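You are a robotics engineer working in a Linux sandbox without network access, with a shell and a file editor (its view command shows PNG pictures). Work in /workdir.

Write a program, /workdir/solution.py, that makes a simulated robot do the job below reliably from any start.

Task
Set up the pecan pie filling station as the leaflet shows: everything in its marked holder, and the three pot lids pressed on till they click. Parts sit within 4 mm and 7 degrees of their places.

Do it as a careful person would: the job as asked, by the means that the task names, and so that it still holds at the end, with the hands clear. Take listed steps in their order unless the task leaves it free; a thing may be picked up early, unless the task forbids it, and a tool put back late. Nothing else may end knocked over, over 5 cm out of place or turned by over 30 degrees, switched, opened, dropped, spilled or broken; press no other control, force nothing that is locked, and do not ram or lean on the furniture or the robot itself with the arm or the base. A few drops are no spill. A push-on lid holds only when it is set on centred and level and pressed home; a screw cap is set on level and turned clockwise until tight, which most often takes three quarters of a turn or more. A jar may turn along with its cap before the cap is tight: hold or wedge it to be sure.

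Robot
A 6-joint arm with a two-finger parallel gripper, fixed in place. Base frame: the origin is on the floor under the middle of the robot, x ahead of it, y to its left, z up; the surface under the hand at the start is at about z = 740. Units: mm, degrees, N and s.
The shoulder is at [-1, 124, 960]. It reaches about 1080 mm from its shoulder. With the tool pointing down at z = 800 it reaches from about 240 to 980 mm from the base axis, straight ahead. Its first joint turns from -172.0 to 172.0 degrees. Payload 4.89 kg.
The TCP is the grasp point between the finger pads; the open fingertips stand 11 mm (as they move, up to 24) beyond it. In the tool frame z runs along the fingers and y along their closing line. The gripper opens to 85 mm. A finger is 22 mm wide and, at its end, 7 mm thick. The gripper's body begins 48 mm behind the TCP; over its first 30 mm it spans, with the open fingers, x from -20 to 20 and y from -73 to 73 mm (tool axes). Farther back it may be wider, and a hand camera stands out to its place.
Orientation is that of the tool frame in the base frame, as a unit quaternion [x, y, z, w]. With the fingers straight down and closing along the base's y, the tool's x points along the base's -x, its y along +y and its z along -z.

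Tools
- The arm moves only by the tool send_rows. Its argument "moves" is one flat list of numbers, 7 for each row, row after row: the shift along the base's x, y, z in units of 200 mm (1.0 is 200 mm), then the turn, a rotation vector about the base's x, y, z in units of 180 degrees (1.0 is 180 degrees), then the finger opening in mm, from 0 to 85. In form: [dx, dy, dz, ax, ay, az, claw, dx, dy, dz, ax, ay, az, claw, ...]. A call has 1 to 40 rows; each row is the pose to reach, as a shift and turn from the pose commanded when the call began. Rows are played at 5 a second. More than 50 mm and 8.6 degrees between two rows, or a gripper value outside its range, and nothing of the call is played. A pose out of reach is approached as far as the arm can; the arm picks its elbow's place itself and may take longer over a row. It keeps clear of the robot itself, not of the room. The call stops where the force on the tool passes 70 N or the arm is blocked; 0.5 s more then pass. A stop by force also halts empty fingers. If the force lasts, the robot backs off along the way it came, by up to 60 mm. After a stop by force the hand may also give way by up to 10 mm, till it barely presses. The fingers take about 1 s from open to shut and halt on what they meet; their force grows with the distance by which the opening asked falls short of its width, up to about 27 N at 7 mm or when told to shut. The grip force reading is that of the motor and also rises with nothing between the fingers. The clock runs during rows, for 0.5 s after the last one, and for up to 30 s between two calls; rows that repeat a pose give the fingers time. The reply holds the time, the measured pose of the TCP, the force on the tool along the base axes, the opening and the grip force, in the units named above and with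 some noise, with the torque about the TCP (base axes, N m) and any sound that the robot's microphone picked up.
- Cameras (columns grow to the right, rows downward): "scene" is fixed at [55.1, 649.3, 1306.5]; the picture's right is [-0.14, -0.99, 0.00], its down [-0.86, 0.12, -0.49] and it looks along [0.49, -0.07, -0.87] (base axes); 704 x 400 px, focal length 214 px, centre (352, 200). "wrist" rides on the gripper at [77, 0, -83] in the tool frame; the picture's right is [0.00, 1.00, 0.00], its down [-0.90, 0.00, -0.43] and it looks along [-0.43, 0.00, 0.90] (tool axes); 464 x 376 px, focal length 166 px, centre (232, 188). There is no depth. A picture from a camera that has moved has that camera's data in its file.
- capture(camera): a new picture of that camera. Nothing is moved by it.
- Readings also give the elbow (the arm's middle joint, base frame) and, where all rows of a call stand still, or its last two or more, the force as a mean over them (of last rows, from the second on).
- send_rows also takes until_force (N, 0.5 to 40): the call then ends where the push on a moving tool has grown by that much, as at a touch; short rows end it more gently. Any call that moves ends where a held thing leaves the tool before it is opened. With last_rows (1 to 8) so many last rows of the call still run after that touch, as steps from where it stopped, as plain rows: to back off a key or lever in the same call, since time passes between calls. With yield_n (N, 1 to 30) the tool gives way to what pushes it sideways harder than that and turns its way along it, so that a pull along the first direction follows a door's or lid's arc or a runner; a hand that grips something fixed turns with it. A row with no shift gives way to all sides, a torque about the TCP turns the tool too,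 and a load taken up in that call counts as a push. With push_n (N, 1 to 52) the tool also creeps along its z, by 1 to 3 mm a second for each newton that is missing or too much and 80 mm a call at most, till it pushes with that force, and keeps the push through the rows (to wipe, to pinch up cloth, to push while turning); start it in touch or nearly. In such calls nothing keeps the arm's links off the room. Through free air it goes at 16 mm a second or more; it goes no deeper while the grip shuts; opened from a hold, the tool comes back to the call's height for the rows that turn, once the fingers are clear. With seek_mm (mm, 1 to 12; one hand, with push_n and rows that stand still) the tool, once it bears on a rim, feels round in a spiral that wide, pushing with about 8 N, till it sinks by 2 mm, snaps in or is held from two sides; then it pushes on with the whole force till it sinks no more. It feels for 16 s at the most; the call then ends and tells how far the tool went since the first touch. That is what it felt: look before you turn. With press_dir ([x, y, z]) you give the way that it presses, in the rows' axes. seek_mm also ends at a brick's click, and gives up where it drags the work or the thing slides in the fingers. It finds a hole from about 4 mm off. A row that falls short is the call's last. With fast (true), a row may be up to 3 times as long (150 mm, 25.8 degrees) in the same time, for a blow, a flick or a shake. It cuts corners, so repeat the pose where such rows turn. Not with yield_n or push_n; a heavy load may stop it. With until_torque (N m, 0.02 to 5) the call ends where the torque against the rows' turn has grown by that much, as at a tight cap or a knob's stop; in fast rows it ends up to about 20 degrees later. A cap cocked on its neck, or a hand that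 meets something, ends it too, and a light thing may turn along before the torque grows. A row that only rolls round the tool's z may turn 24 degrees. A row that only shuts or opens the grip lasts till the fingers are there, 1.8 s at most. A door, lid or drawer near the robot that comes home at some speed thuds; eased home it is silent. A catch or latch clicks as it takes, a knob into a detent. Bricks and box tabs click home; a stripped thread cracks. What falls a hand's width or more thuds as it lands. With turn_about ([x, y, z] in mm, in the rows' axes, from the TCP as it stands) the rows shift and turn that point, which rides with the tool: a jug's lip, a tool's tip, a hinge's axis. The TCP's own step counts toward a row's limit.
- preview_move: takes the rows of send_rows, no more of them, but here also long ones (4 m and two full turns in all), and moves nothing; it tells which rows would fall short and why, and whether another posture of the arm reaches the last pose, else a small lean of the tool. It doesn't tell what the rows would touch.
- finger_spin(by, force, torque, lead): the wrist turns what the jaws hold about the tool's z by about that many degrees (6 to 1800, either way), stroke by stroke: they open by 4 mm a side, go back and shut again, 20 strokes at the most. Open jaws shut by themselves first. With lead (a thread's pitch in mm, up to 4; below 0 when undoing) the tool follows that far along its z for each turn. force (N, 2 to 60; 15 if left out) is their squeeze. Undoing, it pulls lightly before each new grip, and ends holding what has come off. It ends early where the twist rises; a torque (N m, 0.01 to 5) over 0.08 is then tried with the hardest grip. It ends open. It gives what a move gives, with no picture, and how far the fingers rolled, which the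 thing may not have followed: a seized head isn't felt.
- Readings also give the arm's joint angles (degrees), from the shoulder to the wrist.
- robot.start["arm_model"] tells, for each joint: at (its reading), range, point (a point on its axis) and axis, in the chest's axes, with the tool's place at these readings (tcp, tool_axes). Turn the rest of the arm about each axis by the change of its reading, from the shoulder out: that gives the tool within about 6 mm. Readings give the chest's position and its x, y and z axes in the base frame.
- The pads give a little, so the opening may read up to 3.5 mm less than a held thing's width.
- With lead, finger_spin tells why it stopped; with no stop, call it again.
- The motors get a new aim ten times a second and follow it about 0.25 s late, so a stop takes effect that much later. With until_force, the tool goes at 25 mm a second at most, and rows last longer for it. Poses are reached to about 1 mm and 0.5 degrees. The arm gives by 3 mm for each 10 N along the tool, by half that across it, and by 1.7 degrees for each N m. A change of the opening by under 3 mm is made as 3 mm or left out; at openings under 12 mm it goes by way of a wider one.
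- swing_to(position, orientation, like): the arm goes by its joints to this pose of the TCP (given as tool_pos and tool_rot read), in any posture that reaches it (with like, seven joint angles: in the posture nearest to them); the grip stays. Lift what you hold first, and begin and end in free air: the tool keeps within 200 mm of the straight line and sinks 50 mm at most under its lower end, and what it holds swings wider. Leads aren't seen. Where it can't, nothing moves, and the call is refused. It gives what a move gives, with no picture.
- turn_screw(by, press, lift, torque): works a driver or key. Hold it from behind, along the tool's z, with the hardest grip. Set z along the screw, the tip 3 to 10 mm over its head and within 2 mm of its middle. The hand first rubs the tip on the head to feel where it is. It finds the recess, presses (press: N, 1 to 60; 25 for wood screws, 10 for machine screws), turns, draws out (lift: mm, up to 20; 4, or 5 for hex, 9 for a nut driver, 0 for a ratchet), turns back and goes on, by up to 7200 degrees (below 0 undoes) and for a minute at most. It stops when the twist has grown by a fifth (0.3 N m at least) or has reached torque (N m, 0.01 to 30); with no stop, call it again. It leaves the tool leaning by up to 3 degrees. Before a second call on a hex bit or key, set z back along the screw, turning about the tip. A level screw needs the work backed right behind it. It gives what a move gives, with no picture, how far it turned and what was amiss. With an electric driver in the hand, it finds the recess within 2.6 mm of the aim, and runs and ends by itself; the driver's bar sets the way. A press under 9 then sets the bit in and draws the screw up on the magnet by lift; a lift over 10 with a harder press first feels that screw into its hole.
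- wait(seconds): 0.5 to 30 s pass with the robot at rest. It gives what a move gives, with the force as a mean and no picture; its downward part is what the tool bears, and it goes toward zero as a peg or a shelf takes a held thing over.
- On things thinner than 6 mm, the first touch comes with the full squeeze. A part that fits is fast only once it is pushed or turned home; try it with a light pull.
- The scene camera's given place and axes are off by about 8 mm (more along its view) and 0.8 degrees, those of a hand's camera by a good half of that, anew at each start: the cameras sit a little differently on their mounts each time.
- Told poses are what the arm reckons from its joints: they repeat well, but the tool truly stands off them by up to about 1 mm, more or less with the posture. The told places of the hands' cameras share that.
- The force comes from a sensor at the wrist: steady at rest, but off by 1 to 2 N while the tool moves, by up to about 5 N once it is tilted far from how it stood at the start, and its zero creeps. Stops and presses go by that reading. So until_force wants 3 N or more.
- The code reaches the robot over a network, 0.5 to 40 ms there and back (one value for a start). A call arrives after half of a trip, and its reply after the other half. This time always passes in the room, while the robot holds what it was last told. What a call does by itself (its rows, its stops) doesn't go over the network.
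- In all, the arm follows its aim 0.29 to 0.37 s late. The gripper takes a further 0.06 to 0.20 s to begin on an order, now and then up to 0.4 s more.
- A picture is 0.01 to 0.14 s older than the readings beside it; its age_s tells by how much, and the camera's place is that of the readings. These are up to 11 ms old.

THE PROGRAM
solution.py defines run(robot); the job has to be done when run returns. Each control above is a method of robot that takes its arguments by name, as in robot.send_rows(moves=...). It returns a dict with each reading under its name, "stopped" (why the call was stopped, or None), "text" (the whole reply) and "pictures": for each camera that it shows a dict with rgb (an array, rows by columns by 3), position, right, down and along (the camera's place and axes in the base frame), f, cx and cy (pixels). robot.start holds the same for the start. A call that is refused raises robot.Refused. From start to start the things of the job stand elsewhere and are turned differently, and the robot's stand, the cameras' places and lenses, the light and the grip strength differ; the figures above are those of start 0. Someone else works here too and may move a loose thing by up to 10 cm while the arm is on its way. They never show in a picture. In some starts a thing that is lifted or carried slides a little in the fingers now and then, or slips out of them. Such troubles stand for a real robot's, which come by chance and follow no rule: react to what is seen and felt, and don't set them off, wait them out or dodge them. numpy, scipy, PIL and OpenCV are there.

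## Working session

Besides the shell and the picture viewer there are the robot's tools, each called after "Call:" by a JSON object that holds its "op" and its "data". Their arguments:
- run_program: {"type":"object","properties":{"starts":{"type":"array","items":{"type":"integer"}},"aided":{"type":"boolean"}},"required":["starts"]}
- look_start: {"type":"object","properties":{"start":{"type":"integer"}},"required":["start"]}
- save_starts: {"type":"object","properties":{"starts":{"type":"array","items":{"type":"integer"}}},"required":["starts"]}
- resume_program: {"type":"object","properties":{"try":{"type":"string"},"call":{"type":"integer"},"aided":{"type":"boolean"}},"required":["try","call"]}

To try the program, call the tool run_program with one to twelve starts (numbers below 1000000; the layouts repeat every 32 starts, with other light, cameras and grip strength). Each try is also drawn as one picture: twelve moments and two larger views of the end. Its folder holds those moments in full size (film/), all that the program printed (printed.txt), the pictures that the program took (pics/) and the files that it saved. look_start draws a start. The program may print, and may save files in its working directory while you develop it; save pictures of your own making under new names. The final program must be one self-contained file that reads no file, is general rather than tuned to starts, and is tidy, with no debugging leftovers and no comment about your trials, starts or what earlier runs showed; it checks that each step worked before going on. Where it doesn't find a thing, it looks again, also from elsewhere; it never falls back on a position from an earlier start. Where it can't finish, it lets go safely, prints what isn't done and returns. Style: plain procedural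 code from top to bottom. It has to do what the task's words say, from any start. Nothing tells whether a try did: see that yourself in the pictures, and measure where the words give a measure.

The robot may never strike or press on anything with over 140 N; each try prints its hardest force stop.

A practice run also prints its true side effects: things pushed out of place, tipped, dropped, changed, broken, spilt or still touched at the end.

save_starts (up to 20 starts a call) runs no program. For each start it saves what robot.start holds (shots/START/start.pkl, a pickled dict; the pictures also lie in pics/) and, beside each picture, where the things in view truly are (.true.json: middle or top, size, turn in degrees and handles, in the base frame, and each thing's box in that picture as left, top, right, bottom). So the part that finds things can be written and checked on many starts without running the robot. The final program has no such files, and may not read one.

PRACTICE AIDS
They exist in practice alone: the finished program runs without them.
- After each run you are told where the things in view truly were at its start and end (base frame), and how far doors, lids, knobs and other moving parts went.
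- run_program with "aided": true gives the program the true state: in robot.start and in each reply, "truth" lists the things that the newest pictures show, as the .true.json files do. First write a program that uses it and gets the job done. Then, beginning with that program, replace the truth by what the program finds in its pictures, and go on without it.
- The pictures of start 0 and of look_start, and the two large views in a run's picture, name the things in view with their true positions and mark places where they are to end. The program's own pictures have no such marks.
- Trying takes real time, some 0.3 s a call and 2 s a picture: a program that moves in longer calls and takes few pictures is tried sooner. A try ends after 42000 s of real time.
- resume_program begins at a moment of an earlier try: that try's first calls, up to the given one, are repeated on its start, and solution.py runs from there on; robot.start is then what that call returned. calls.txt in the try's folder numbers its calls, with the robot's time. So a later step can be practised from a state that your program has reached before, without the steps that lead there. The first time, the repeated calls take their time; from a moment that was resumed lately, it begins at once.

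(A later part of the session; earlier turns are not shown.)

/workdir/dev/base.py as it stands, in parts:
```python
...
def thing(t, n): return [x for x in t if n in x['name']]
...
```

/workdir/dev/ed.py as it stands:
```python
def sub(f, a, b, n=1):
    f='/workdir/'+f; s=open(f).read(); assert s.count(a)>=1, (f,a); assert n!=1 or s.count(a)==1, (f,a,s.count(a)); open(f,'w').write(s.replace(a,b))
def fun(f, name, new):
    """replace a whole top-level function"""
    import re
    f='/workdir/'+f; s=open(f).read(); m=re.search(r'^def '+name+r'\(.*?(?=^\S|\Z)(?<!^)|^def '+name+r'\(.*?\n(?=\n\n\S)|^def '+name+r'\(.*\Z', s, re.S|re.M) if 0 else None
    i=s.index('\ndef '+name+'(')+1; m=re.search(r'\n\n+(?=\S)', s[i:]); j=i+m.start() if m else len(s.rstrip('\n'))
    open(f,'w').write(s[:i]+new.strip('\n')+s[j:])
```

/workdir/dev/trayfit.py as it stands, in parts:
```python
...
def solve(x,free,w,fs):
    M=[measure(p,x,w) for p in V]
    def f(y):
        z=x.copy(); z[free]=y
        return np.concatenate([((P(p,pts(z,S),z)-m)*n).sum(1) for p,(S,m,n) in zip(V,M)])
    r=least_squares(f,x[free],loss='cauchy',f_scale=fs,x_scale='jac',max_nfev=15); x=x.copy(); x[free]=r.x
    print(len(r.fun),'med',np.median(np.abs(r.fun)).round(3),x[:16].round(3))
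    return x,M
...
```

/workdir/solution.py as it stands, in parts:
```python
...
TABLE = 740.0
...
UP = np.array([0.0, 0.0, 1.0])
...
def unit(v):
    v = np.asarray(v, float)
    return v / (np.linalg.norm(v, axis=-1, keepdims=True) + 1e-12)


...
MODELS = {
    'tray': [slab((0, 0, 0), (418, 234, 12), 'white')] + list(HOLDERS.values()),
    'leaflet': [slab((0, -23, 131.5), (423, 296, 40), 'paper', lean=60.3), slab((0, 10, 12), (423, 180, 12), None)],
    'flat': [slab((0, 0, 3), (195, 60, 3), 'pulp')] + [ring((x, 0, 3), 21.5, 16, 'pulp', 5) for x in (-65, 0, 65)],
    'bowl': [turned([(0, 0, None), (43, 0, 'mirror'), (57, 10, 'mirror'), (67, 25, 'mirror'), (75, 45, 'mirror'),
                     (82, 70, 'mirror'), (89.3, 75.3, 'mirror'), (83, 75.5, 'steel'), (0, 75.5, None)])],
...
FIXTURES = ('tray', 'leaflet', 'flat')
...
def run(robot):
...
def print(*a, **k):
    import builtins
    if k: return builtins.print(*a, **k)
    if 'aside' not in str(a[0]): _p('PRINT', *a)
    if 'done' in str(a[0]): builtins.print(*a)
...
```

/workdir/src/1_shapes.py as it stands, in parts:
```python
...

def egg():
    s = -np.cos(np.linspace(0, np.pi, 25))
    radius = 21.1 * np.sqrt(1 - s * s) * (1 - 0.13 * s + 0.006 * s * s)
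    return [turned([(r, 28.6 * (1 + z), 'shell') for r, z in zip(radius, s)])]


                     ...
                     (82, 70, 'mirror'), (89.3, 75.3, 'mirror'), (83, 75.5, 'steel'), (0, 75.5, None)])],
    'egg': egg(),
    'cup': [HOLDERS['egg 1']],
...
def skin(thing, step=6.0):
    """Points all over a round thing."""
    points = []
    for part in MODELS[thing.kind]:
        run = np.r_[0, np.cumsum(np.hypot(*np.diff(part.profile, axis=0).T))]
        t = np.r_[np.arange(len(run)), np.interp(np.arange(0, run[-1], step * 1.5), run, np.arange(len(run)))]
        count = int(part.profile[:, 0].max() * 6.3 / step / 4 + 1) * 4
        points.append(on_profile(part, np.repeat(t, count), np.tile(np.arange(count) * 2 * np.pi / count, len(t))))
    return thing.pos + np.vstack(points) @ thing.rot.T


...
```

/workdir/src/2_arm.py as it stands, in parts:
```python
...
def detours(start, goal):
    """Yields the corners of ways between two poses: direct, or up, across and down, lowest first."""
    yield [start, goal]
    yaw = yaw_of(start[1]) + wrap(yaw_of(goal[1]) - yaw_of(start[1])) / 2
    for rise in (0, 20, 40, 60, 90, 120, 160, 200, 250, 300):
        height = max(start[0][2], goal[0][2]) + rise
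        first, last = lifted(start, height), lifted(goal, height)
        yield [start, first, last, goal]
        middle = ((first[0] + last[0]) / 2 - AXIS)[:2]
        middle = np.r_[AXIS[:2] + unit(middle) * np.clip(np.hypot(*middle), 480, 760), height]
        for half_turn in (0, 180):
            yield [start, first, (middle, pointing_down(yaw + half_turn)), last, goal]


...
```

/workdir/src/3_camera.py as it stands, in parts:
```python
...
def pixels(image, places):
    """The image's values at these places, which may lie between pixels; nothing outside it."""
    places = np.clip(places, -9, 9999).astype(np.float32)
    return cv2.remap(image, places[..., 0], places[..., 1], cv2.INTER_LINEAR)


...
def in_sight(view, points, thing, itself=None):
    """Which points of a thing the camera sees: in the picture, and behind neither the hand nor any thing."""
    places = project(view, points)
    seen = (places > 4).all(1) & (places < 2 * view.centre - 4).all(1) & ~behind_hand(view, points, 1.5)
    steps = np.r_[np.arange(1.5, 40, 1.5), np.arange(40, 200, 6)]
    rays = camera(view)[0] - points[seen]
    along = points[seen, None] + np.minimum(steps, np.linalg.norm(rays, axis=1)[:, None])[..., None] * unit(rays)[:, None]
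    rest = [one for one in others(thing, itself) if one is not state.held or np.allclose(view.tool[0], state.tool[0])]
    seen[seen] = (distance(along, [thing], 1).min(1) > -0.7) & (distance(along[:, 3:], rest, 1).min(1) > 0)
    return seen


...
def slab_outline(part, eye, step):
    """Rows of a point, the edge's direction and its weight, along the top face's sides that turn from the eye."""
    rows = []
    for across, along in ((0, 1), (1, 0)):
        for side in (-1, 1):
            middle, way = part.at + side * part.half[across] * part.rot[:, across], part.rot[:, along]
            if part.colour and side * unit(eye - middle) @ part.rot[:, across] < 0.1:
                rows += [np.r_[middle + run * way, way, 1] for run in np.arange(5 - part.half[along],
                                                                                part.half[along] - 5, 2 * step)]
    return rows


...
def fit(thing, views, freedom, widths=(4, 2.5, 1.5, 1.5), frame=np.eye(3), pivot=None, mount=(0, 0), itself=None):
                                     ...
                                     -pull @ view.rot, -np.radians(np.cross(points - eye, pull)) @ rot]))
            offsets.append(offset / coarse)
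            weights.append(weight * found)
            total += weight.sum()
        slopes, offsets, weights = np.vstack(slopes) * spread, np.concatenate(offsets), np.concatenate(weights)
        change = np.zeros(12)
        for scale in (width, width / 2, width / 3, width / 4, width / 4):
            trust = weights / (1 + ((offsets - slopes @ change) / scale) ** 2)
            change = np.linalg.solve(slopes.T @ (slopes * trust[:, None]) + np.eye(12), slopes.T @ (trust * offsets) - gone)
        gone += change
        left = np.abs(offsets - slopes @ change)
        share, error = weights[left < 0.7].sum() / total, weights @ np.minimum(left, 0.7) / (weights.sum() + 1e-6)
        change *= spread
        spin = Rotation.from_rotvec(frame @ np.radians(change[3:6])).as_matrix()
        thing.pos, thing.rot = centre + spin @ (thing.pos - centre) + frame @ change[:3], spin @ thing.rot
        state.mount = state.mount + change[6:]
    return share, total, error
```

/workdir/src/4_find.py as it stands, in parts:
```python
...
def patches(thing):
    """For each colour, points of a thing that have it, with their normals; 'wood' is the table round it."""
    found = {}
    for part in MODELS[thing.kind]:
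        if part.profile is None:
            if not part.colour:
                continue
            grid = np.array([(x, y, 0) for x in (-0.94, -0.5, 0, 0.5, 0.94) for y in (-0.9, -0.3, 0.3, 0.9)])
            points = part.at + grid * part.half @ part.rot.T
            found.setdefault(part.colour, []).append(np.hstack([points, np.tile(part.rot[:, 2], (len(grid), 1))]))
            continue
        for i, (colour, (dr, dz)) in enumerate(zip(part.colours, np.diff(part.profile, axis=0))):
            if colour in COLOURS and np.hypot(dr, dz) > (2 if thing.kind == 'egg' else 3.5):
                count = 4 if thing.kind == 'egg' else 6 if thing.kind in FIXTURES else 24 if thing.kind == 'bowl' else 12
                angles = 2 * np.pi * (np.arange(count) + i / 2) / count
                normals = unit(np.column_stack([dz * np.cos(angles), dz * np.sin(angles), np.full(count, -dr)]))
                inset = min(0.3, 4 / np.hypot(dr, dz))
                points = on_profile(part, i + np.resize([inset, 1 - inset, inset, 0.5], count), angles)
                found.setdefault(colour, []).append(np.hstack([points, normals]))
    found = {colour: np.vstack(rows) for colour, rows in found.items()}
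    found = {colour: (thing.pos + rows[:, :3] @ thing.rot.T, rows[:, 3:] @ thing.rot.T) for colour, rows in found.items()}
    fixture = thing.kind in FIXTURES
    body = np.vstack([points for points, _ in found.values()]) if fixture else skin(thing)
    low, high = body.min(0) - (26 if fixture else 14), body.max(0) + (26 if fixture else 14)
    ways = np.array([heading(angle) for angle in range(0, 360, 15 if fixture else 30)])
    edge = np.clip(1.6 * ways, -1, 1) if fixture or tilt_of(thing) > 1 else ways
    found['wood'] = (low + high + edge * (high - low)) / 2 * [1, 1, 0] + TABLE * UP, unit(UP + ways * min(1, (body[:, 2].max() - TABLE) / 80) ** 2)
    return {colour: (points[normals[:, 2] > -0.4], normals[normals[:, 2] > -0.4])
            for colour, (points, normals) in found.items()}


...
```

```bash
cd /workdir && cat > /tmp/e.py <<'E'
exec(open('/workdir/dev/ed.py').read())
sub('src/3_camera.py',"""    along = points[seen, None] + np.minimum(steps, np.linalg.norm(rays, axis=1)[:, None])[..., None] * unit(rays)[:, None]
""","""    steps = np.minimum(steps, np.linalg.norm(rays, axis=1)[:, None])
    along = points[seen, None] + steps[..., None] * unit(rays)[:, None]
""")
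sub('src/3_camera.py',"""            change = np.linalg.solve(slopes.T @ (slopes * trust[:, None]) + np.eye(12), slopes.T @ (trust * offsets) - gone)
""","""            stiffness = slopes.T @ (slopes * trust[:, None]) + np.eye(12)
            change = np.linalg.solve(stiffness, slopes.T @ (trust * offsets) - gone)
""")
sub('src/3_camera.py',"""    outline that found an edge, and the length of outline in sight.\"\"\"""","""    outline that found an edge, the length of outline in sight, and the mean error in pixels.\"\"\"""")
sub('src/4_find.py',"""                count = 4 if thing.kind == 'egg' else 6 if thing.kind in FIXTURES else 24 if thing.kind == 'bowl' else 12
""","""                count = 6 if fixture else {'egg': 4, 'bowl': 24}.get(thing.kind, 12)
""")
sub('src/4_find.py',"""    found = {}
    for part in MODELS""","""    found, fixture = {}, thing.kind in FIXTURES
    for part in MODELS""")
sub('src/4_find.py',"""    found = {colour: (thing.pos + rows[:, :3] @ thing.rot.T, rows[:, 3:] @ thing.rot.T) for colour, rows in found.items()}
    fixture = thing.kind in FIXTURES
""","""    found = {colour: (thing.pos + rows[:, :3] @ thing.rot.T, rows[:, 3:] @ thing.rot.T)
             for colour, rows in found.items()}
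""")
sub('src/4_find.py',"""    found['wood'] = (low + high + edge * (high - low)) / 2 * [1, 1, 0] + TABLE * UP, unit(UP + ways * min(1, (body[:, 2].max() - TABLE) / 80) ** 2)
""","""    hiding = min(1, (body[:, 2].max() - TABLE) / 80) ** 2
    found['wood'] = (low + high + edge * (high - low)) / 2 * [1, 1, 0] + TABLE * UP, unit(UP + hiding * ways)
""")
sub('src/2_arm.py',"""    for rise in (0, 20, 40, 60, 90, 120, 160, 200, 250, 300):
        height = max(start[0][2], goal[0][2]) + rise
""","""    for extra in (0, 20, 40, 60, 90, 120, 160, 200, 250, 300):
        height = max(start[0][2], goal[0][2]) + extra
""")
E
python3 /tmp/e.py; awk 'length>120{print FILENAME":"FNR": "$0}' src/*.py; dev/mk.sh; python3 - <<'E'
import ast,re
s=open('/workdir/solution.py').read(); t=ast.parse(s)
names=[n.name for n in t.body if isinstance(n,(ast.FunctionDef,ast.ClassDef))]+[x.id for n in t.body if isinstance(n,ast.Assign) for x in n.targets if isinstance(x,ast.Name)]
print('unused:',[n for n in names if len(re.findall(r'\b'+n+r'\b',s))<2])
for f in t.body:
    if isinstance(f,ast.FunctionDef):
        st={n.id for n in ast.walk(f) if isinstance(n,ast.Name) and isinstance(n.ctx,ast.Store)}|{a.arg for a in f.args.args}
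        ld={n.id for n in ast.walk(f) if isinstance(n,ast.Name) and isinstance(n.ctx,ast.Load)}
        if st-ld-{'_'}: print(f.name,'unused',st-ld-{'_'})
        if st&set(names): print(f.name,'shadows',st&set(names))
E
cat dev/det.py | head -30
```

```text
1497 solution.py
unused: []
skin shadows {'run'}
slab_outline shadows {'run'}
stand_up shadows {'egg'}
"""detection regression: det.py runs..."""
exec(open('/workdir/dev/off.py').read())
def one(run):
    V = load(run, range(7))[:7]; state.tool = V[-1].tool
    state.table = find_table(V[:1]); t0 = time.time()
    state.tray = search('tray', V[:1], np.r_[AXIS[:2], TABLE] + 600 * heading(25), 650)[0]; state.things = [state.tray]
    calibrate(V); state.table = find_table(V)
    for kind, count in COUNTS.items(): state.things += search(kind, V, state.tray.pos, 800, count)
    T = truth0(run); out = []
    for kind in COUNTS:
        tr = [x for x in T if NAMES[kind] in x['name']]; mine = [t for t in state.things if t.kind == kind]
        if len(mine) < COUNTS[kind]: out.append(f'{kind} MISSING')
        for t in mine:
            m = t.pos + 113.5 * t.rot[:, 2] if kind == 'whisk' else middle_of(t)
            if not tr: continue
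            x = min(tr, key=lambda x: np.linalg.norm((m - x['centre'])[:2])); d = np.linalg.norm((m - x['centre'])[:2])
            if d > (30 if kind == 'leaflet' else 3.5) or t.merit < (.45 if kind == 'whisk' else .25) or (kind == 'egg' and abs(tilt_of(t) - x['tilt']) > 20): out.append(f"{kind} d{d:.0f} m{t.merit:.2f} tilt {tilt_of(t):.0f}/{x['tilt']}")
    return f'{run[5:]} {time.time() - t0:.0f}s ' + '; '.join(out)
from multiprocessing import Pool
with Pool(2) as p:
    for r in p.imap(one, sys.argv[1:]): print(r, flush=True)
```

```bash
cd /workdir && cat > /tmp/e.py <<'E'
exec(open('/workdir/dev/ed.py').read())
sub('src/1_shapes.py',"""        run = np.r_[0, np.cumsum(np.hypot(*np.diff(part.profile, axis=0).T))]
        t = np.r_[np.arange(len(run)), np.interp(np.arange(0, run[-1], step * 1.5), run, np.arange(len(run)))]
""","""        lengths = np.r_[0, np.cumsum(np.hypot(*np.diff(part.profile, axis=0).T))]
        rows = np.arange(len(lengths))
        t = np.r_[rows, np.interp(np.arange(0, lengths[-1], step * 1.5), lengths, rows)]
""")
sub('src/3_camera.py',"""                rows += [np.r_[middle + run * way, way, 1] for run in np.arange(5 - part.half[along],
                                                                                part.half[along] - 5, 2 * step)]
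""","""                end = part.half[along] - 5
                rows += [np.r_[middle + by * way, way, 1] for by in np.arange(-end, end, 2 * step)]
""")
sub('src/1_shapes.py',"def egg():","def ovoid():")
sub('src/1_shapes.py',"'egg': egg(),","'egg': ovoid(),")
E
python3 /tmp/e.py; dev/mk.sh; python3 dev/det.py runs/031_*; cp solution.py dev/clean1.py; md5sum solution.py
```

```text
1498 solution.py
031_start25 30s 
031_start26 27s 
031_start27 33s flat d12 m0.18 tilt 0/0; egg d1 m0.60 tilt 179/2
031_start28 18s 
031_start29 23s 
031_start30 26s 
031_start31 29s 
031_start47 30s 
3324bd250bbe219e2185d3357bf1908b  solution.py
```

Call:
{"op": "run_program", "data": {"starts": [1024,1027,1030,1033,1036,1039,1042,1043,1045,1048,1051,1054]}}

```text
start 1024: the program ran to its end; ended at 1361 s after 928 calls; force stops 0; side effects: none; picture: runs/032_start1024/film.png
truly, at the start (base frame, mm): filling station tray middle [525.0, 340.0, 763.0], turned 137.0 degrees; small mixing bowl middle [239.0, 612.0, 778.0], turned 134.0 degrees; brown egg middle [39.0, 472.0, 759.0], turned -121.0 degrees; brown egg middle [64.0, 670.0, 760.0], turned 155.0 degrees; brown egg middle [178.0, 396.0, 761.0], turned 131.0 degrees; sugar pot middle [908.0, 24.0, 782.0], turned 48.0 degrees; pecan pot middle [847.0, 236.0, 782.0], turned 162.0 degrees; chocolate chip pot middle [704.0, 67.0, 782.0], turned -5.0 degrees; corn syrup bottle middle [960.0, 135.0, 807.0], turned 96.0 degrees; bourbon bottle middle [545.0, -28.0, 796.0], turned -12.0 degrees; short whisk middle [327.0, 261.0, 759.0], turned -58.0 degrees; pot lid middle [502.0, 71.0, 747.0], turned -65.0 degrees; pot lid middle [650.0, -39.0, 747.0], turned 156.0 degrees; pot lid middle [815.0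, -74.0, 747.0], turned -180.0 degrees
truly, at the end (base frame, mm): filling station tray middle [525.0, 340.0, 763.0], turned 137.0 degrees; small mixing bowl middle [592.0, 249.0, 789.0], turned 135.0 degrees; brown egg middle [508.0, 463.0, 779.0], turned -170.0 degrees; brown egg middle [456.0, 514.0, 779.0], turned -54.0 degrees; brown egg middle [564.0, 410.0, 779.0], turned -78.0 degrees; sugar pot middle [516.0, 355.0, 793.0], turned -41.0 degrees; pecan pot middle [460.0, 409.0, 793.0], turned 176.0 degrees; chocolate chip pot middle [404.0, 463.0, 793.0], turned 10.0 degrees; corn syrup bottle middle [436.0, 317.0, 818.0], turned 96.0 degrees; bourbon bottle middle [369.0, 380.0, 807.0], turned -11.0 degrees; short whisk middle [716.0, 282.0, 865.0], turned 125.0 degrees; pot lid middle [460.0, 409.0, 834.0], turned -65.0 degrees; pot lid middle [516.0, 355.0, 834.0], turned -145.0 degrees; pot lid middle [404.0, 463.0, 834.0], turned -180.0 degrees
bowl: 1.6 mm aside, -0.5 mm high, 0.3 degrees
egg 3: 2.6 mm aside, -0.9 mm high, 6.5 degrees
egg 3: 2.8 mm aside, -0.9 mm high, 8.0 degrees
egg 3: 2.5 mm aside, -0.7 mm high, 3.0 degrees
egg 3: 2.5 mm aside, -0.7 mm high, 3.2 degrees
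egg 2: 2.4 mm aside, -0.8 mm high, 6.5 degrees
egg 2: 2.6 mm aside, -0.7 mm high, 5.3 degrees
egg 2: 2.6 mm aside, -0.7 mm high, 4.7 degrees
egg 2: 2.5 mm aside, -0.7 mm high, 4.7 degrees
egg 1: 3.1 mm aside, -0.8 mm high, 9.1 degrees
egg 1: 2.8 mm aside, -1.3 mm high, 11.0 degrees
egg 1: 2.5 mm aside, -0.7 mm high, 4.5 degrees
egg 3: 2.6 mm aside, -0.7 mm high, 3.4 degrees
egg 2: 2.5 mm aside, -0.7 mm high, 4.8 degrees
egg 1: 2.5 mm aside, -0.7 mm high, 4.4 degrees
syrup: 0.9 mm aside, -0.2 mm high, 0.1 degrees
bourbon: 0.9 mm aside, -0.5 mm high, 0.3 degrees
sugar: 1.0 mm aside, -0.5 mm high, 0.1 degrees
pecans: 0.3 mm aside, -0.7 mm high, 0.3 degrees
chocolate: 1.0 mm aside, -0.5 mm high, 0.1 degrees
whisk: 0.8 mm aside, 0.0 mm high, 0.1 degrees
egg 3: 2.3 mm aside, -0.6 mm high, 3.7 degrees
egg 2: 2.7 mm aside, -0.4 mm high, 3.9 degrees
egg 1: 2.7 mm aside, -0.7 mm high, 4.6 degrees
done

start 1027: the program ran to its end; ended at 853 s after 601 calls; force stops 0; side effects: none; picture: runs/032_start1027/film.png
truly, at the start (base frame, mm): filling station tray middle [374.0, 487.0, 763.0], turned -42.0 degrees; small mixing bowl middle [172.0, 881.0, 778.0], turned -169.0 degrees; brown egg middle [-10.0, 812.0, 759.0], turned -175.0 degrees; brown egg middle [120.0, 633.0, 759.0], turned 116.0 degrees; brown egg middle [151.0, 458.0, 760.0], turned 13.0 degrees; sugar pot middle [657.0, 96.0, 782.0], turned 4.0 degrees; pecan pot middle [842.0, 258.0, 782.0], turned 151.0 degrees; chocolate chip pot middle [530.0, 206.0, 782.0], turned -47.0 degrees; corn syrup bottle middle [665.0, 372.0, 807.0], turned 11.0 degrees; bourbon bottle middle [558.0, 280.0, 796.0], turned 21.0 degrees; short whisk middle [249.0, 356.0, 759.0], turned -44.0 degrees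; pot lid middle [350.0, 206.0, 747.0], turned -103.0 degrees; pot lid middle [455.0, 154.0, 747.0], turned -100.0 degrees; pot lid middle [600.0, -20.0, 747.0], turned -22.0 degrees; leaflet middle [526.0, 702.0, 873.0], turned -47.0 degrees
truly, at the end (base frame, mm): filling station tray middle [374.0, 487.0, 763.0], turned -42.0 degrees; small mixing bowl middle [307.0, 579.0, 789.0], turned -169.0 degrees; brown egg middle [450.0, 314.0, 779.0], turned 73.0 degrees; brown egg middle [393.0, 362.0, 779.0], turned 97.0 degrees; brown egg middle [333.0, 413.0, 779.0], turned 71.0 degrees; sugar pot middle [385.0, 471.0, 793.0], turned -101.0 degrees; pecan pot middle [442.0, 420.0, 793.0], turned 151.0 degrees; chocolate chip pot middle [499.0, 369.0, 793.0], turned -32.0 degrees; corn syrup bottle middle [463.0, 511.0, 818.0], turned 11.0 degrees; bourbon bottle middle [531.0, 452.0, 807.0], turned 21.0 degrees; short whisk middle [182.0, 540.0, 865.0], turned 31.0 degrees; pot lid middle [442.0, 420.0, 834.0], turned -103.0 degrees; pot lid middle [385.0, 471.0, 834.0], turned -40.0 degrees; pot lid middle [499.0, 369.0, 834.0], turned -7.0 degrees; leaflet middle [526.0, 702.0, 873.0], turned -47.0 degrees
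bowl: 1.3 mm aside, -0.2 mm high, 0.5 degrees
egg 3: 2.4 mm aside, -1.0 mm high, 6.3 degrees
egg 3: 2.2 mm aside, -0.8 mm high, 3.5 degrees
egg 2: 2.8 mm aside, -1.0 mm high, 8.2 degrees
egg 2: 2.7 mm aside, -0.7 mm high, 4.6 degrees
egg 1: 3.1 mm aside, -0.8 mm high, 9.9 degrees
egg 1: 2.9 mm aside, -0.9 mm high, 7.7 degrees
egg 1: 2.6 mm aside, -0.7 mm high, 4.2 degrees
egg 3: 2.2 mm aside, -0.9 mm high, 3.4 degrees
egg 2: 2.8 mm aside, -0.7 mm high, 4.6 degrees
egg 1: 2.7 mm aside, -0.6 mm high, 4.2 degrees
syrup: 0.3 mm aside, -0.8 mm high, 0.7 degrees
bourbon: 0.4 mm aside, -0.7 mm high, 0.4 degrees
sugar: 1.4 mm aside, -0.7 mm high, 0.8 degrees
pecans: 0.2 mm aside, -0.4 mm high, 0.1 degrees
chocolate: 0.4 mm aside, -0.6 mm high, 0.5 degrees
whisk: 1.0 mm aside, -0.4 mm high, 0.9 degrees
egg 3: 2.2 mm aside, -0.4 mm high, 4.0 degrees
egg 2: 2.8 mm aside, -0.3 mm high, 4.3 degrees
egg 1: 2.8 mm aside, -0.7 mm high, 4.1 degrees
done

start 1030: the program ran to its end; ended at 978 s after 668 calls; force stops 0; side effects: none; picture: runs/032_start1030/film.png
truly, at the start (base frame, mm): filling station tray middle [336.0, 467.0, 763.0], turned -45.0 degrees; small mixing bowl middle [135.0, 769.0, 778.0], turned -13.0 degrees; brown egg middle [-11.0, 558.0, 759.0], turned -134.0 degrees; brown egg middle [-19.0, 689.0, 772.0], turned 137.0 degrees; brown egg middle [-36.0, 634.0, 759.0], turned 128.0 degrees; sugar pot middle [645.0, 175.0, 782.0], turned 75.0 degrees; pecan pot middle [646.0, 318.0, 782.0], turned 130.0 degrees; chocolate chip pot middle [530.0, 268.0, 782.0], turned 10.0 degrees; corn syrup bottle middle [342.0, 218.0, 807.0], turned -94.0 degrees; bourbon bottle middle [532.0, 88.0, 796.0], turned 173.0 degrees; short whisk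 middle [174.0, 380.0, 759.0], turned -46.0 degrees; pot lid middle [462.0, 161.0, 747.0], turned -87.0 degrees; pot lid middle [659.0, 62.0, 747.0], turned -28.0 degrees; pot lid middle [589.0, -5.0, 747.0], turned -87.0 degrees; leaflet middle [528.0, 627.0, 873.0], turned -47.0 degrees
truly, at the end (base frame, mm): filling station tray middle [336.0, 467.0, 763.0], turned -45.0 degrees; small mixing bowl middle [275.0, 561.0, 789.0], turned -13.0 degrees; brown egg middle [405.0, 289.0, 779.0], turned 22.0 degrees; brown egg middle [294.0, 400.0, 779.0], turned 85.0 degrees; brown egg middle [348.0, 341.0, 779.0], turned 84.0 degrees; sugar pot middle [346.0, 451.0, 793.0], turned 135.0 degrees; pecan pot middle [400.0, 397.0, 793.0], turned 130.0 degrees; chocolate chip pot middle [455.0, 344.0, 793.0], turned 25.0 degrees; corn syrup bottle middle [426.0, 488.0, 818.0], turned -94.0 degrees; bourbon bottle middle [490.0, 425.0, 807.0], turned 173.0 degrees; short whisk middle [148.0, 530.0, 865.0], turned 31.0 degrees; pot lid middle [346.0, 451.0, 834.0], turned -27.0 degrees; pot lid middle [400.0, 397.0, 834.0], turned -28.0 degrees; pot lid middle [455.0, 344.0, 834.0], turned -87.0 degrees; leaflet middle [528.0, 627.0, 873.0], turned -47.0 degrees
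bowl: 1.8 mm aside, -0.1 mm high, 0.3 degrees
egg 3: 2.8 mm aside, -0.8 mm high, 8.0 degrees
egg 3: 2.6 mm aside, -0.6 mm high, 5.0 degrees
egg 3: 2.7 mm aside, -0.6 mm high, 3.8 degrees
egg 2: 2.6 mm aside, -0.7 mm high, 5.6 degrees
egg 2: 2.7 mm aside, -0.9 mm high, 7.4 degrees
egg 2: 2.6 mm aside, -0.6 mm high, 3.2 degrees
egg 1: 3.0 mm aside, -0.8 mm high, 8.5 degrees
egg 1: 2.4 mm aside, -0.8 mm high, 8.0 degrees
egg 1: 2.5 mm aside, -0.7 mm high, 4.2 degrees
egg 1: 2.5 mm aside, -0.7 mm high, 4.1 degrees
egg 3: 2.6 mm aside, -0.7 mm high, 3.3 degrees
egg 2: 2.6 mm aside, -0.6 mm high, 3.3 degrees
egg 1: 2.6 mm aside, -0.7 mm high, 4.0 degrees
syrup: 0.6 mm aside, 0.0 mm high, 0.2 degrees
bourbon: 0.1 mm aside, -0.4 mm high, 0.2 degrees
sugar: 0.1 mm aside, -0.6 mm high, 0.5 degrees
pecans: 0.3 mm aside, -0.3 mm high, 0.3 degrees
chocolate: 0.6 mm aside, -0.5 mm high, 0.3 degrees
whisk: 0.9 mm aside, -0.3 mm high, 0.5 degrees
egg 3: 2.7 mm aside, -0.5 mm high, 3.1 degrees
egg 2: 2.7 mm aside, -0.4 mm high, 3.2 degrees
egg 1: 2.4 mm aside, -0.6 mm high, 3.3 degrees
done

start 1033: the program ran to its end; ended at 1380 s after 977 calls; force stops 0; side effects: none; picture: runs/032_start1033/film.png
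truly, at the start (base frame, mm): filling station tray middle [361.0, 459.0, 763.0], turned -46.0 degrees; small mixing bowl middle [45.0, 748.0, 778.0], turned -165.0 degrees; brown egg middle [78.0, 376.0, 759.0], turned -15.0 degrees; brown egg middle [-3.0, 563.0, 772.0], turned 135.0 degrees; brown egg middle [-143.0, 714.0, 759.0], turned -159.0 degrees; sugar pot middle [521.0, 50.0, 782.0], turned -130.0 degrees; pecan pot middle [349.0, 175.0, 782.0], turned -82.0 degrees; chocolate chip pot middle [585.0, 246.0, 782.0], turned 175.0 degrees; corn syrup bottle middle [709.0, 329.0, 807.0], turned -25.0 degrees; bourbon bottle middle [466.0, 149.0, 796.0], turned -83.0 degrees; short whisk middle [218.0, 313.0, 759.0], turned -45.0 degrees; pot lid middle [623.0, -41.0, 747.0], turned -161.0 degrees; pot lid middle [563.0, 124.0, 747.0], turned 40.0 degrees; pot lid middle [762.0, 93.0, 747.0], turned 15.0 degrees; leaflet middle [549.0, 648.0, 873.0], turned -48.0 degrees
truly, at the end (base frame, mm): filling station tray middle [361.0, 459.0, 763.0], turned -46.0 degrees; small mixing bowl middle [302.0, 555.0, 789.0], turned -162.0 degrees; brown egg middle [367.0, 336.0, 779.0], turned -6.0 degrees; brown egg middle [316.0, 393.0, 779.0], turned 137.0 degrees; brown egg middle [420.0, 277.0, 779.0], turned 44.0 degrees; sugar pot middle [370.0, 442.0, 793.0], turned -70.0 degrees; pecan pot middle [422.0, 386.0, 793.0], turned -82.0 degrees; chocolate chip pot middle [477.0, 330.0, 793.0], turned 173.0 degrees; corn syrup bottle middle [452.0, 476.0, 818.0], turned -25.0 degrees; bourbon bottle middle [515.0, 412.0, 807.0], turned -81.0 degrees; short whisk middle [175.0, 527.0, 865.0], turned 31.0 degrees; pot lid middle [422.0, 386.0, 834.0], turned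 -161.0 degrees; pot lid middle [370.0, 442.0, 834.0], turned 100.0 degrees; pot lid middle [477.0, 330.0, 834.0], turned 15.0 degrees; leaflet middle [549.0, 648.0, 873.0], turned -48.0 degrees
bowl: 1.9 mm aside, -1.1 mm high, 0.9 degrees
egg 3: 3.0 mm aside, -0.8 mm high, 8.8 degrees
egg 3: 2.3 mm aside, -0.3 mm high, 2.8 degrees
egg 3: 2.6 mm aside, -0.4 mm high, 4.0 degrees
egg 2: 2.7 mm aside, -0.6 mm high, 7.4 degrees
egg 2: 2.2 mm aside, -0.5 mm high, 3.6 degrees
egg 2: 3.2 mm aside, -0.4 mm high, 8.5 degrees
egg 2: 3.0 mm aside, -0.2 mm high, 5.0 degrees
egg 2: 2.8 mm aside, -0.3 mm high, 4.0 degrees
egg 1: 3.1 mm aside, -0.3 mm high, 7.1 degrees
egg 1: 2.9 mm aside, -0.3 mm high, 5.5 degrees
egg 1: 3.1 mm aside, -0.3 mm high, 6.5 degrees
egg 1: 2.8 mm aside, -0.2 mm high, 4.3 degrees
egg 1: 2.9 mm aside, -0.2 mm high, 5.3 degrees
egg 1: 2.7 mm aside, -0.5 mm high, 4.9 degrees
egg 1: 2.2 mm aside, -0.5 mm high, 7.5 degrees
egg 1: 2.2 mm aside, -0.4 mm high, 3.5 degrees
egg 3: 2.7 mm aside, -0.6 mm high, 5.8 degrees
egg 2: 2.9 mm aside, -0.2 mm high, 4.1 degrees
egg 1: 2.2 mm aside, -0.5 mm high, 3.4 degrees
egg 3: 2.1 mm aside, -0.5 mm high, 2.9 degrees
egg 3: 2.1 mm aside, -0.6 mm high, 3.0 degrees
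egg 2: 2.8 mm aside, -0.3 mm high, 4.2 degrees
egg 1: 2.2 mm aside, -0.5 mm high, 3.4 degrees
syrup: 0.9 mm aside, 0.4 mm high, 0.1 degrees
bourbon: 0.6 mm aside, -0.1 mm high, 0.1 degrees
sugar: 0.3 mm aside, -0.3 mm high, 0.3 degrees
pecans: 0.3 mm aside, -0.0 mm high, 0.6 degrees
chocolate: 0.4 mm aside, -0.4 mm high, 0.5 degrees
whisk: 0.5 mm aside, -0.1 mm high, 0.2 degrees
egg 3: 3.1 mm aside, -0.3 mm high, 7.5 degrees
egg 2: 2.8 mm aside, -0.0 mm high, 3.8 degrees
egg 1: 2.5 mm aside, -0.3 mm high, 3.1 degrees
egg 3: 2.8 mm aside, -0.3 mm high, 4.2 degrees
egg 3: 2.7 mm aside, -0.4 mm high, 4.3 degrees
egg 2: 2.8 mm aside, -0.2 mm high, 3.8 degrees
egg 1: 2.5 mm aside, -0.3 mm high, 3.4 degrees
done

start 1036: the program ran to its end; ended at 922 s after 648 calls; force stops 0; side effects: none; picture: runs/032_start1036/film.png
truly, at the start (base frame, mm): filling station tray middle [513.0, 496.0, 763.0], turned -45.0 degrees; small mixing bowl middle [397.0, 849.0, 778.0], turned -132.0 degrees; brown egg middle [242.0, 861.0, 759.0], turned 97.0 degrees; brown egg middle [243.0, 438.0, 759.0], turned -48.0 degrees; brown egg middle [270.0, 674.0, 760.0], turned -70.0 degrees; sugar pot middle [805.0, 361.0, 782.0], turned 96.0 degrees; pecan pot middle [529.0, 166.0, 782.0], turned 33.0 degrees; chocolate chip pot middle [806.0, 37.0, 782.0], turned 86.0 degrees; corn syrup bottle middle [628.0, 187.0, 807.0], turned 152.0 degrees; bourbon bottle middle [818.0, 241.0, 796.0], turned 13.0 degrees; short whisk middle [398.0, 338.0, 759.0], turned -41.0 degrees; pot lid middle [687.0, 263.0, 747.0], turned 97.0 degrees; pot lid middle [733.0, 148.0, 747.0], turned 176.0 degrees; pot lid middle [731.0, -29.0, 747.0], turned -44.0 degrees
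truly, at the end (base frame, mm): filling station tray middle [513.0, 496.0, 763.0], turned -45.0 degrees; small mixing bowl middle [451.0, 591.0, 789.0], turned -133.0 degrees; brown egg middle [472.0, 425.0, 779.0], turned 113.0 degrees; brown egg middle [521.0, 371.0, 779.0], turned -23.0 degrees; brown egg middle [576.0, 316.0, 779.0], turned -109.0 degrees; sugar pot middle [522.0, 479.0, 793.0], turned 171.0 degrees; pecan pot middle [577.0, 426.0, 793.0], turned 48.0 degrees; chocolate chip pot middle [632.0, 370.0, 793.0], turned 101.0 degrees; corn syrup bottle middle [605.0, 515.0, 818.0], turned 152.0 degrees; bourbon bottle middle [667.0, 452.0, 807.0], turned 13.0 degrees; short whisk middle [325.0, 559.0, 865.0], turned 18.0 degrees; pot lid middle [522.0, 479.0, 834.0], turned 172.0 degrees; pot lid middle [577.0, 426.0, 834.0], turned 176.0 degrees; pot lid middle [632.0, 370.0, 834.0], turned -44.0 degrees
bowl: 1.9 mm aside, -1.0 mm high, 0.5 degrees
egg 3: 3.0 mm aside, -0.9 mm high, 8.5 degrees
egg 3: 2.3 mm aside, -0.6 mm high, 4.0 degrees
egg 2: 2.9 mm aside, -0.9 mm high, 9.7 degrees
egg 2: 2.7 mm aside, -0.7 mm high, 8.0 degrees
egg 2: 2.6 mm aside, -0.7 mm high, 6.6 degrees
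egg 2: 2.8 mm aside, -0.8 mm high, 7.5 degrees
egg 2: 2.7 mm aside, -0.6 mm high, 4.3 degrees
egg 1: 2.8 mm aside, -0.7 mm high, 6.1 degrees
egg 1: 2.3 mm aside, -0.7 mm high, 3.1 degrees
egg 3: 2.7 mm aside, -0.6 mm high, 5.3 degrees
egg 2: 2.8 mm aside, -0.5 mm high, 4.2 degrees
egg 1: 2.3 mm aside, -0.6 mm high, 3.1 degrees
syrup: 1.1 mm aside, -0.7 mm high, 0.4 degrees
bourbon: 0.2 mm aside, -0.5 mm high, 0.4 degrees
sugar: 0.3 mm aside, -0.8 mm high, 0.9 degrees
pecans: 0.3 mm aside, -0.8 mm high, 0.3 degrees
chocolate: 0.7 mm aside, -0.7 mm high, 0.5 degrees
whisk: 1.3 mm aside, -0.1 mm high, 1.0 degrees
egg 3: 2.8 mm aside, -0.5 mm high, 5.9 degrees
egg 2: 2.7 mm aside, -0.4 mm high, 3.7 degrees
egg 1: 2.6 mm aside, -0.1 mm high, 3.9 degrees
done

start 1039: the program ran to its end; ended at 1120 s after 736 calls; force stops 0; side effects: none; picture: runs/032_start1039/film.png
truly, at the start (base frame, mm): filling station tray middle [521.0, 504.0, 763.0], turned 135.0 degrees; small mixing bowl middle [311.0, 780.0, 778.0], turned 141.0 degrees; brown egg middle [386.0, 406.0, 759.0], turned 44.0 degrees; brown egg middle [5.0, 699.0, 759.0], turned -114.0 degrees; brown egg middle [169.0, 673.0, 759.0], turned -61.0 degrees; sugar pot middle [917.0, 42.0, 782.0], turned 131.0 degrees; pecan pot middle [557.0, 163.0, 782.0], turned 73.0 degrees; chocolate chip pot middle [951.0, 336.0, 782.0], turned 71.0 degrees; corn syrup bottle middle [797.0, 336.0, 807.0], turned -16.0 degrees; bourbon bottle middle [644.0, 218.0, 796.0], turned 154.0 degrees; short whisk middle [433.0, 282.0, 759.0], turned -34.0 degrees; pot lid middle [796.0, -74.0, 747.0], turned -36.0 degrees; pot lid middle [767.0, 183.0, 747.0], turned 158.0 degrees; pot lid middle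 [795.0, 86.0, 747.0], turned 135.0 degrees; egg flat middle [171.0, 596.0, 749.0], turned -44.0 degrees; leaflet middle [736.0, 687.0, 873.0], turned -44.0 degrees
truly, at the end (base frame, mm): filling station tray middle [521.0, 504.0, 763.0], turned 135.0 degrees; small mixing bowl middle [584.0, 412.0, 789.0], turned 143.0 degrees; brown egg middle [508.0, 626.0, 779.0], turned -99.0 degrees; brown egg middle [453.0, 680.0, 779.0], turned -92.0 degrees; brown egg middle [567.0, 574.0, 779.0], turned 57.0 degrees; sugar pot middle [512.0, 520.0, 793.0], turned 175.0 degrees; pecan pot middle [458.0, 575.0, 793.0], turned 87.0 degrees; chocolate chip pot middle [403.0, 628.0, 793.0], turned -33.0 degrees; corn syrup bottle middle [431.0, 484.0, 818.0], turned -16.0 degrees; bourbon bottle middle [366.0, 547.0, 807.0], turned 154.0 degrees; short whisk middle [710.0, 442.0, 865.0], turned 120.0 degrees; pot lid middle [403.0, 628.0, 834.0], turned -37.0 degrees; pot lid middle [512.0, 520.0, 834.0], turned -156.0 degrees; pot lid middle [458.0, 575.0, 834.0], turned 136.0 degrees
bowl: 1.8 mm aside, -1.1 mm high, 0.4 degrees
egg 3: 2.1 mm aside, -0.7 mm high, 4.1 degrees
egg 3: 2.8 mm aside, -1.0 mm high, 8.6 degrees
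egg 3: 2.5 mm aside, -0.7 mm high, 4.8 degrees
egg 3: 2.9 mm aside, -0.9 mm high, 7.4 degrees
egg 3: 2.5 mm aside, -0.9 mm high, 5.9 degrees
egg 3: 2.8 mm aside, -0.8 mm high, 5.9 degrees
egg 3: 2.6 mm aside, -0.7 mm high, 5.1 degrees
egg 3: 2.6 mm aside, -0.9 mm high, 6.7 degrees
egg 3: 2.8 mm aside, -0.7 mm high, 4.1 degrees
egg 2: 2.5 mm aside, -0.8 mm high, 4.9 degrees
egg 2: 2.6 mm aside, -0.9 mm high, 8.4 degrees
egg 2: 2.7 mm aside, -0.6 mm high, 3.7 degrees
egg 1: 2.5 mm aside, -0.9 mm high, 6.1 degrees
egg 1: 2.5 mm aside, -0.7 mm high, 2.4 degrees
egg 3: 2.8 mm aside, -0.7 mm high, 4.4 degrees
egg 2: 2.7 mm aside, -0.7 mm high, 4.2 degrees
egg 1: 2.5 mm aside, -0.8 mm high, 2.5 degrees
syrup: 0.6 mm aside, -0.4 mm high, 0.3 degrees
bourbon: 0.6 mm aside, -0.6 mm high, 0.2 degrees
sugar: 1.3 mm aside, -0.7 mm high, 0.8 degrees
pecans: 1.0 mm aside, -0.4 mm high, 0.7 degrees
chocolate: 0.8 mm aside, -0.6 mm high, 0.7 degrees
whisk: 0.6 mm aside, 0.9 mm high, 0.4 degrees
egg 3: 2.9 mm aside, -0.6 mm high, 4.1 degrees
egg 2: 2.6 mm aside, -0.7 mm high, 4.6 degrees
egg 1: 2.5 mm aside, -0.8 mm high, 2.9 degrees
done

start 1042: the program ran to its end; ended at 1328 s after 996 calls; force stops 0; side effects: none; picture: runs/032_start1042/film.png
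truly, at the start (base frame, mm): filling station tray middle [474.0, 485.0, 763.0], turned -50.0 degrees; small mixing bowl middle [258.0, 806.0, 778.0], turned 130.0 degrees; brown egg middle [145.0, 487.0, 760.0], turned -49.0 degrees; brown egg middle [26.0, 809.0, 759.0], turned 157.0 degrees; brown egg middle [199.0, 418.0, 760.0], turned -101.0 degrees; sugar pot middle [738.0, 315.0, 782.0], turned -173.0 degrees; pecan pot middle [558.0, 196.0, 782.0], turned 45.0 degrees; chocolate chip pot middle [773.0, 183.0, 782.0], turned -83.0 degrees; corn syrup bottle middle [811.0, 61.0, 807.0], turned 113.0 degrees; bourbon bottle middle [660.0, 258.0, 796.0], turned -139.0 degrees; short whisk middle [384.0, 300.0, 759.0], turned -39.0 degrees; pot lid middle [680.0, 81.0, 747.0], turned 28.0 degrees; pot lid middle [567.0, 90.0, 747.0], turned -141.0 degrees; pot lid middle [845.0, 242.0, 747.0], turned -46.0 degrees; egg flat middle [104.0, 599.0, 749.0], turned -44.0 degrees
truly, at the end (base frame, mm): filling station tray middle [474.0, 485.0, 763.0], turned -50.0 degrees; small mixing bowl middle [419.0, 585.0, 789.0], turned 127.0 degrees; brown egg middle [423.0, 422.0, 779.0], turned -147.0 degrees; brown egg middle [470.0, 360.0, 779.0], turned -163.0 degrees; brown egg middle [519.0, 303.0, 779.0], turned -91.0 degrees; sugar pot middle [482.0, 467.0, 793.0], turned -158.0 degrees; pecan pot middle [529.0, 409.0, 793.0], turned 45.0 degrees; chocolate chip pot middle [580.0, 350.0, 793.0], turned -83.0 degrees; corn syrup bottle middle [566.0, 496.0, 818.0], turned 113.0 degrees; bourbon bottle middle [622.0, 427.0, 807.0], turned -139.0 degrees; short whisk middle [292.0, 566.0, 865.0], turned 17.0 degrees; pot lid middle [580.0, 350.0, 834.0],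 turned 21.0 degrees; pot lid middle [482.0, 467.0, 834.0], turned -141.0 degrees; pot lid middle [529.0, 409.0, 834.0], turned -46.0 degrees
bowl: 2.4 mm aside, -0.3 mm high, 0.4 degrees
egg 3: 2.4 mm aside, -0.8 mm high, 6.5 degrees
egg 3: 2.6 mm aside, -0.9 mm high, 6.1 degrees
egg 3: 2.8 mm aside, -0.9 mm high, 7.8 degrees
egg 3: 2.6 mm aside, -0.7 mm high, 4.2 degrees
egg 2: 2.9 mm aside, -0.9 mm high, 6.1 degrees
egg 2: 2.7 mm aside, -1.0 mm high, 8.5 degrees
egg 2: 3.0 mm aside, -1.1 mm high, 9.0 degrees
egg 2: 3.5 mm aside, -1.6 mm high, 17.4 degrees
egg 2: 2.6 mm aside, -0.9 mm high, 10.0 degrees
egg 2: 2.2 mm aside, -0.7 mm high, 4.7 degrees
egg 2: 2.9 mm aside, -1.0 mm high, 7.5 degrees
egg 2: 2.4 mm aside, -0.8 mm high, 4.2 degrees
egg 1: 2.4 mm aside, -0.8 mm high, 4.6 degrees
egg 1: 2.2 mm aside, -0.7 mm high, 3.0 degrees
egg 3: 2.8 mm aside, -0.7 mm high, 5.2 degrees
egg 2: 2.4 mm aside, -0.8 mm high, 4.3 degrees
egg 1: 2.1 mm aside, -0.8 mm high, 3.1 degrees
syrup: 0.8 mm aside, -0.1 mm high, 0.1 degrees
bourbon: 1.1 mm aside, -0.4 mm high, 0.0 degrees
sugar: it slipped out of the fingers
sugar: 1.1 mm aside, -0.6 mm high, 0.4 degrees
pecans: 0.4 mm aside, -0.4 mm high, 0.4 degrees
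chocolate: 0.5 mm aside, -0.8 mm high, 0.2 degrees
sugar lid: it slipped out of the fingers
whisk: 1.0 mm aside, -0.3 mm high, 0.2 degrees
egg 3: 2.6 mm aside, -0.5 mm high, 5.7 degrees
egg 2: 2.7 mm aside, -0.5 mm high, 6.2 degrees
egg 1: 2.2 mm aside, -0.6 mm high, 3.4 degrees
egg 2: 2.5 mm aside, -0.5 mm high, 7.2 degrees
egg 2: 2.3 mm aside, -0.5 mm high, 5.2 degrees
egg 2: 2.5 mm aside, -0.3 mm high, 4.9 degrees
egg 2: 2.4 mm aside, -0.4 mm high, 4.5 degrees
egg 3: 2.6 mm aside, -0.6 mm high, 5.9 degrees
egg 2: 2.3 mm aside, -0.4 mm high, 4.4 degrees
egg 1: 2.2 mm aside, -0.6 mm high, 3.4 degrees
done

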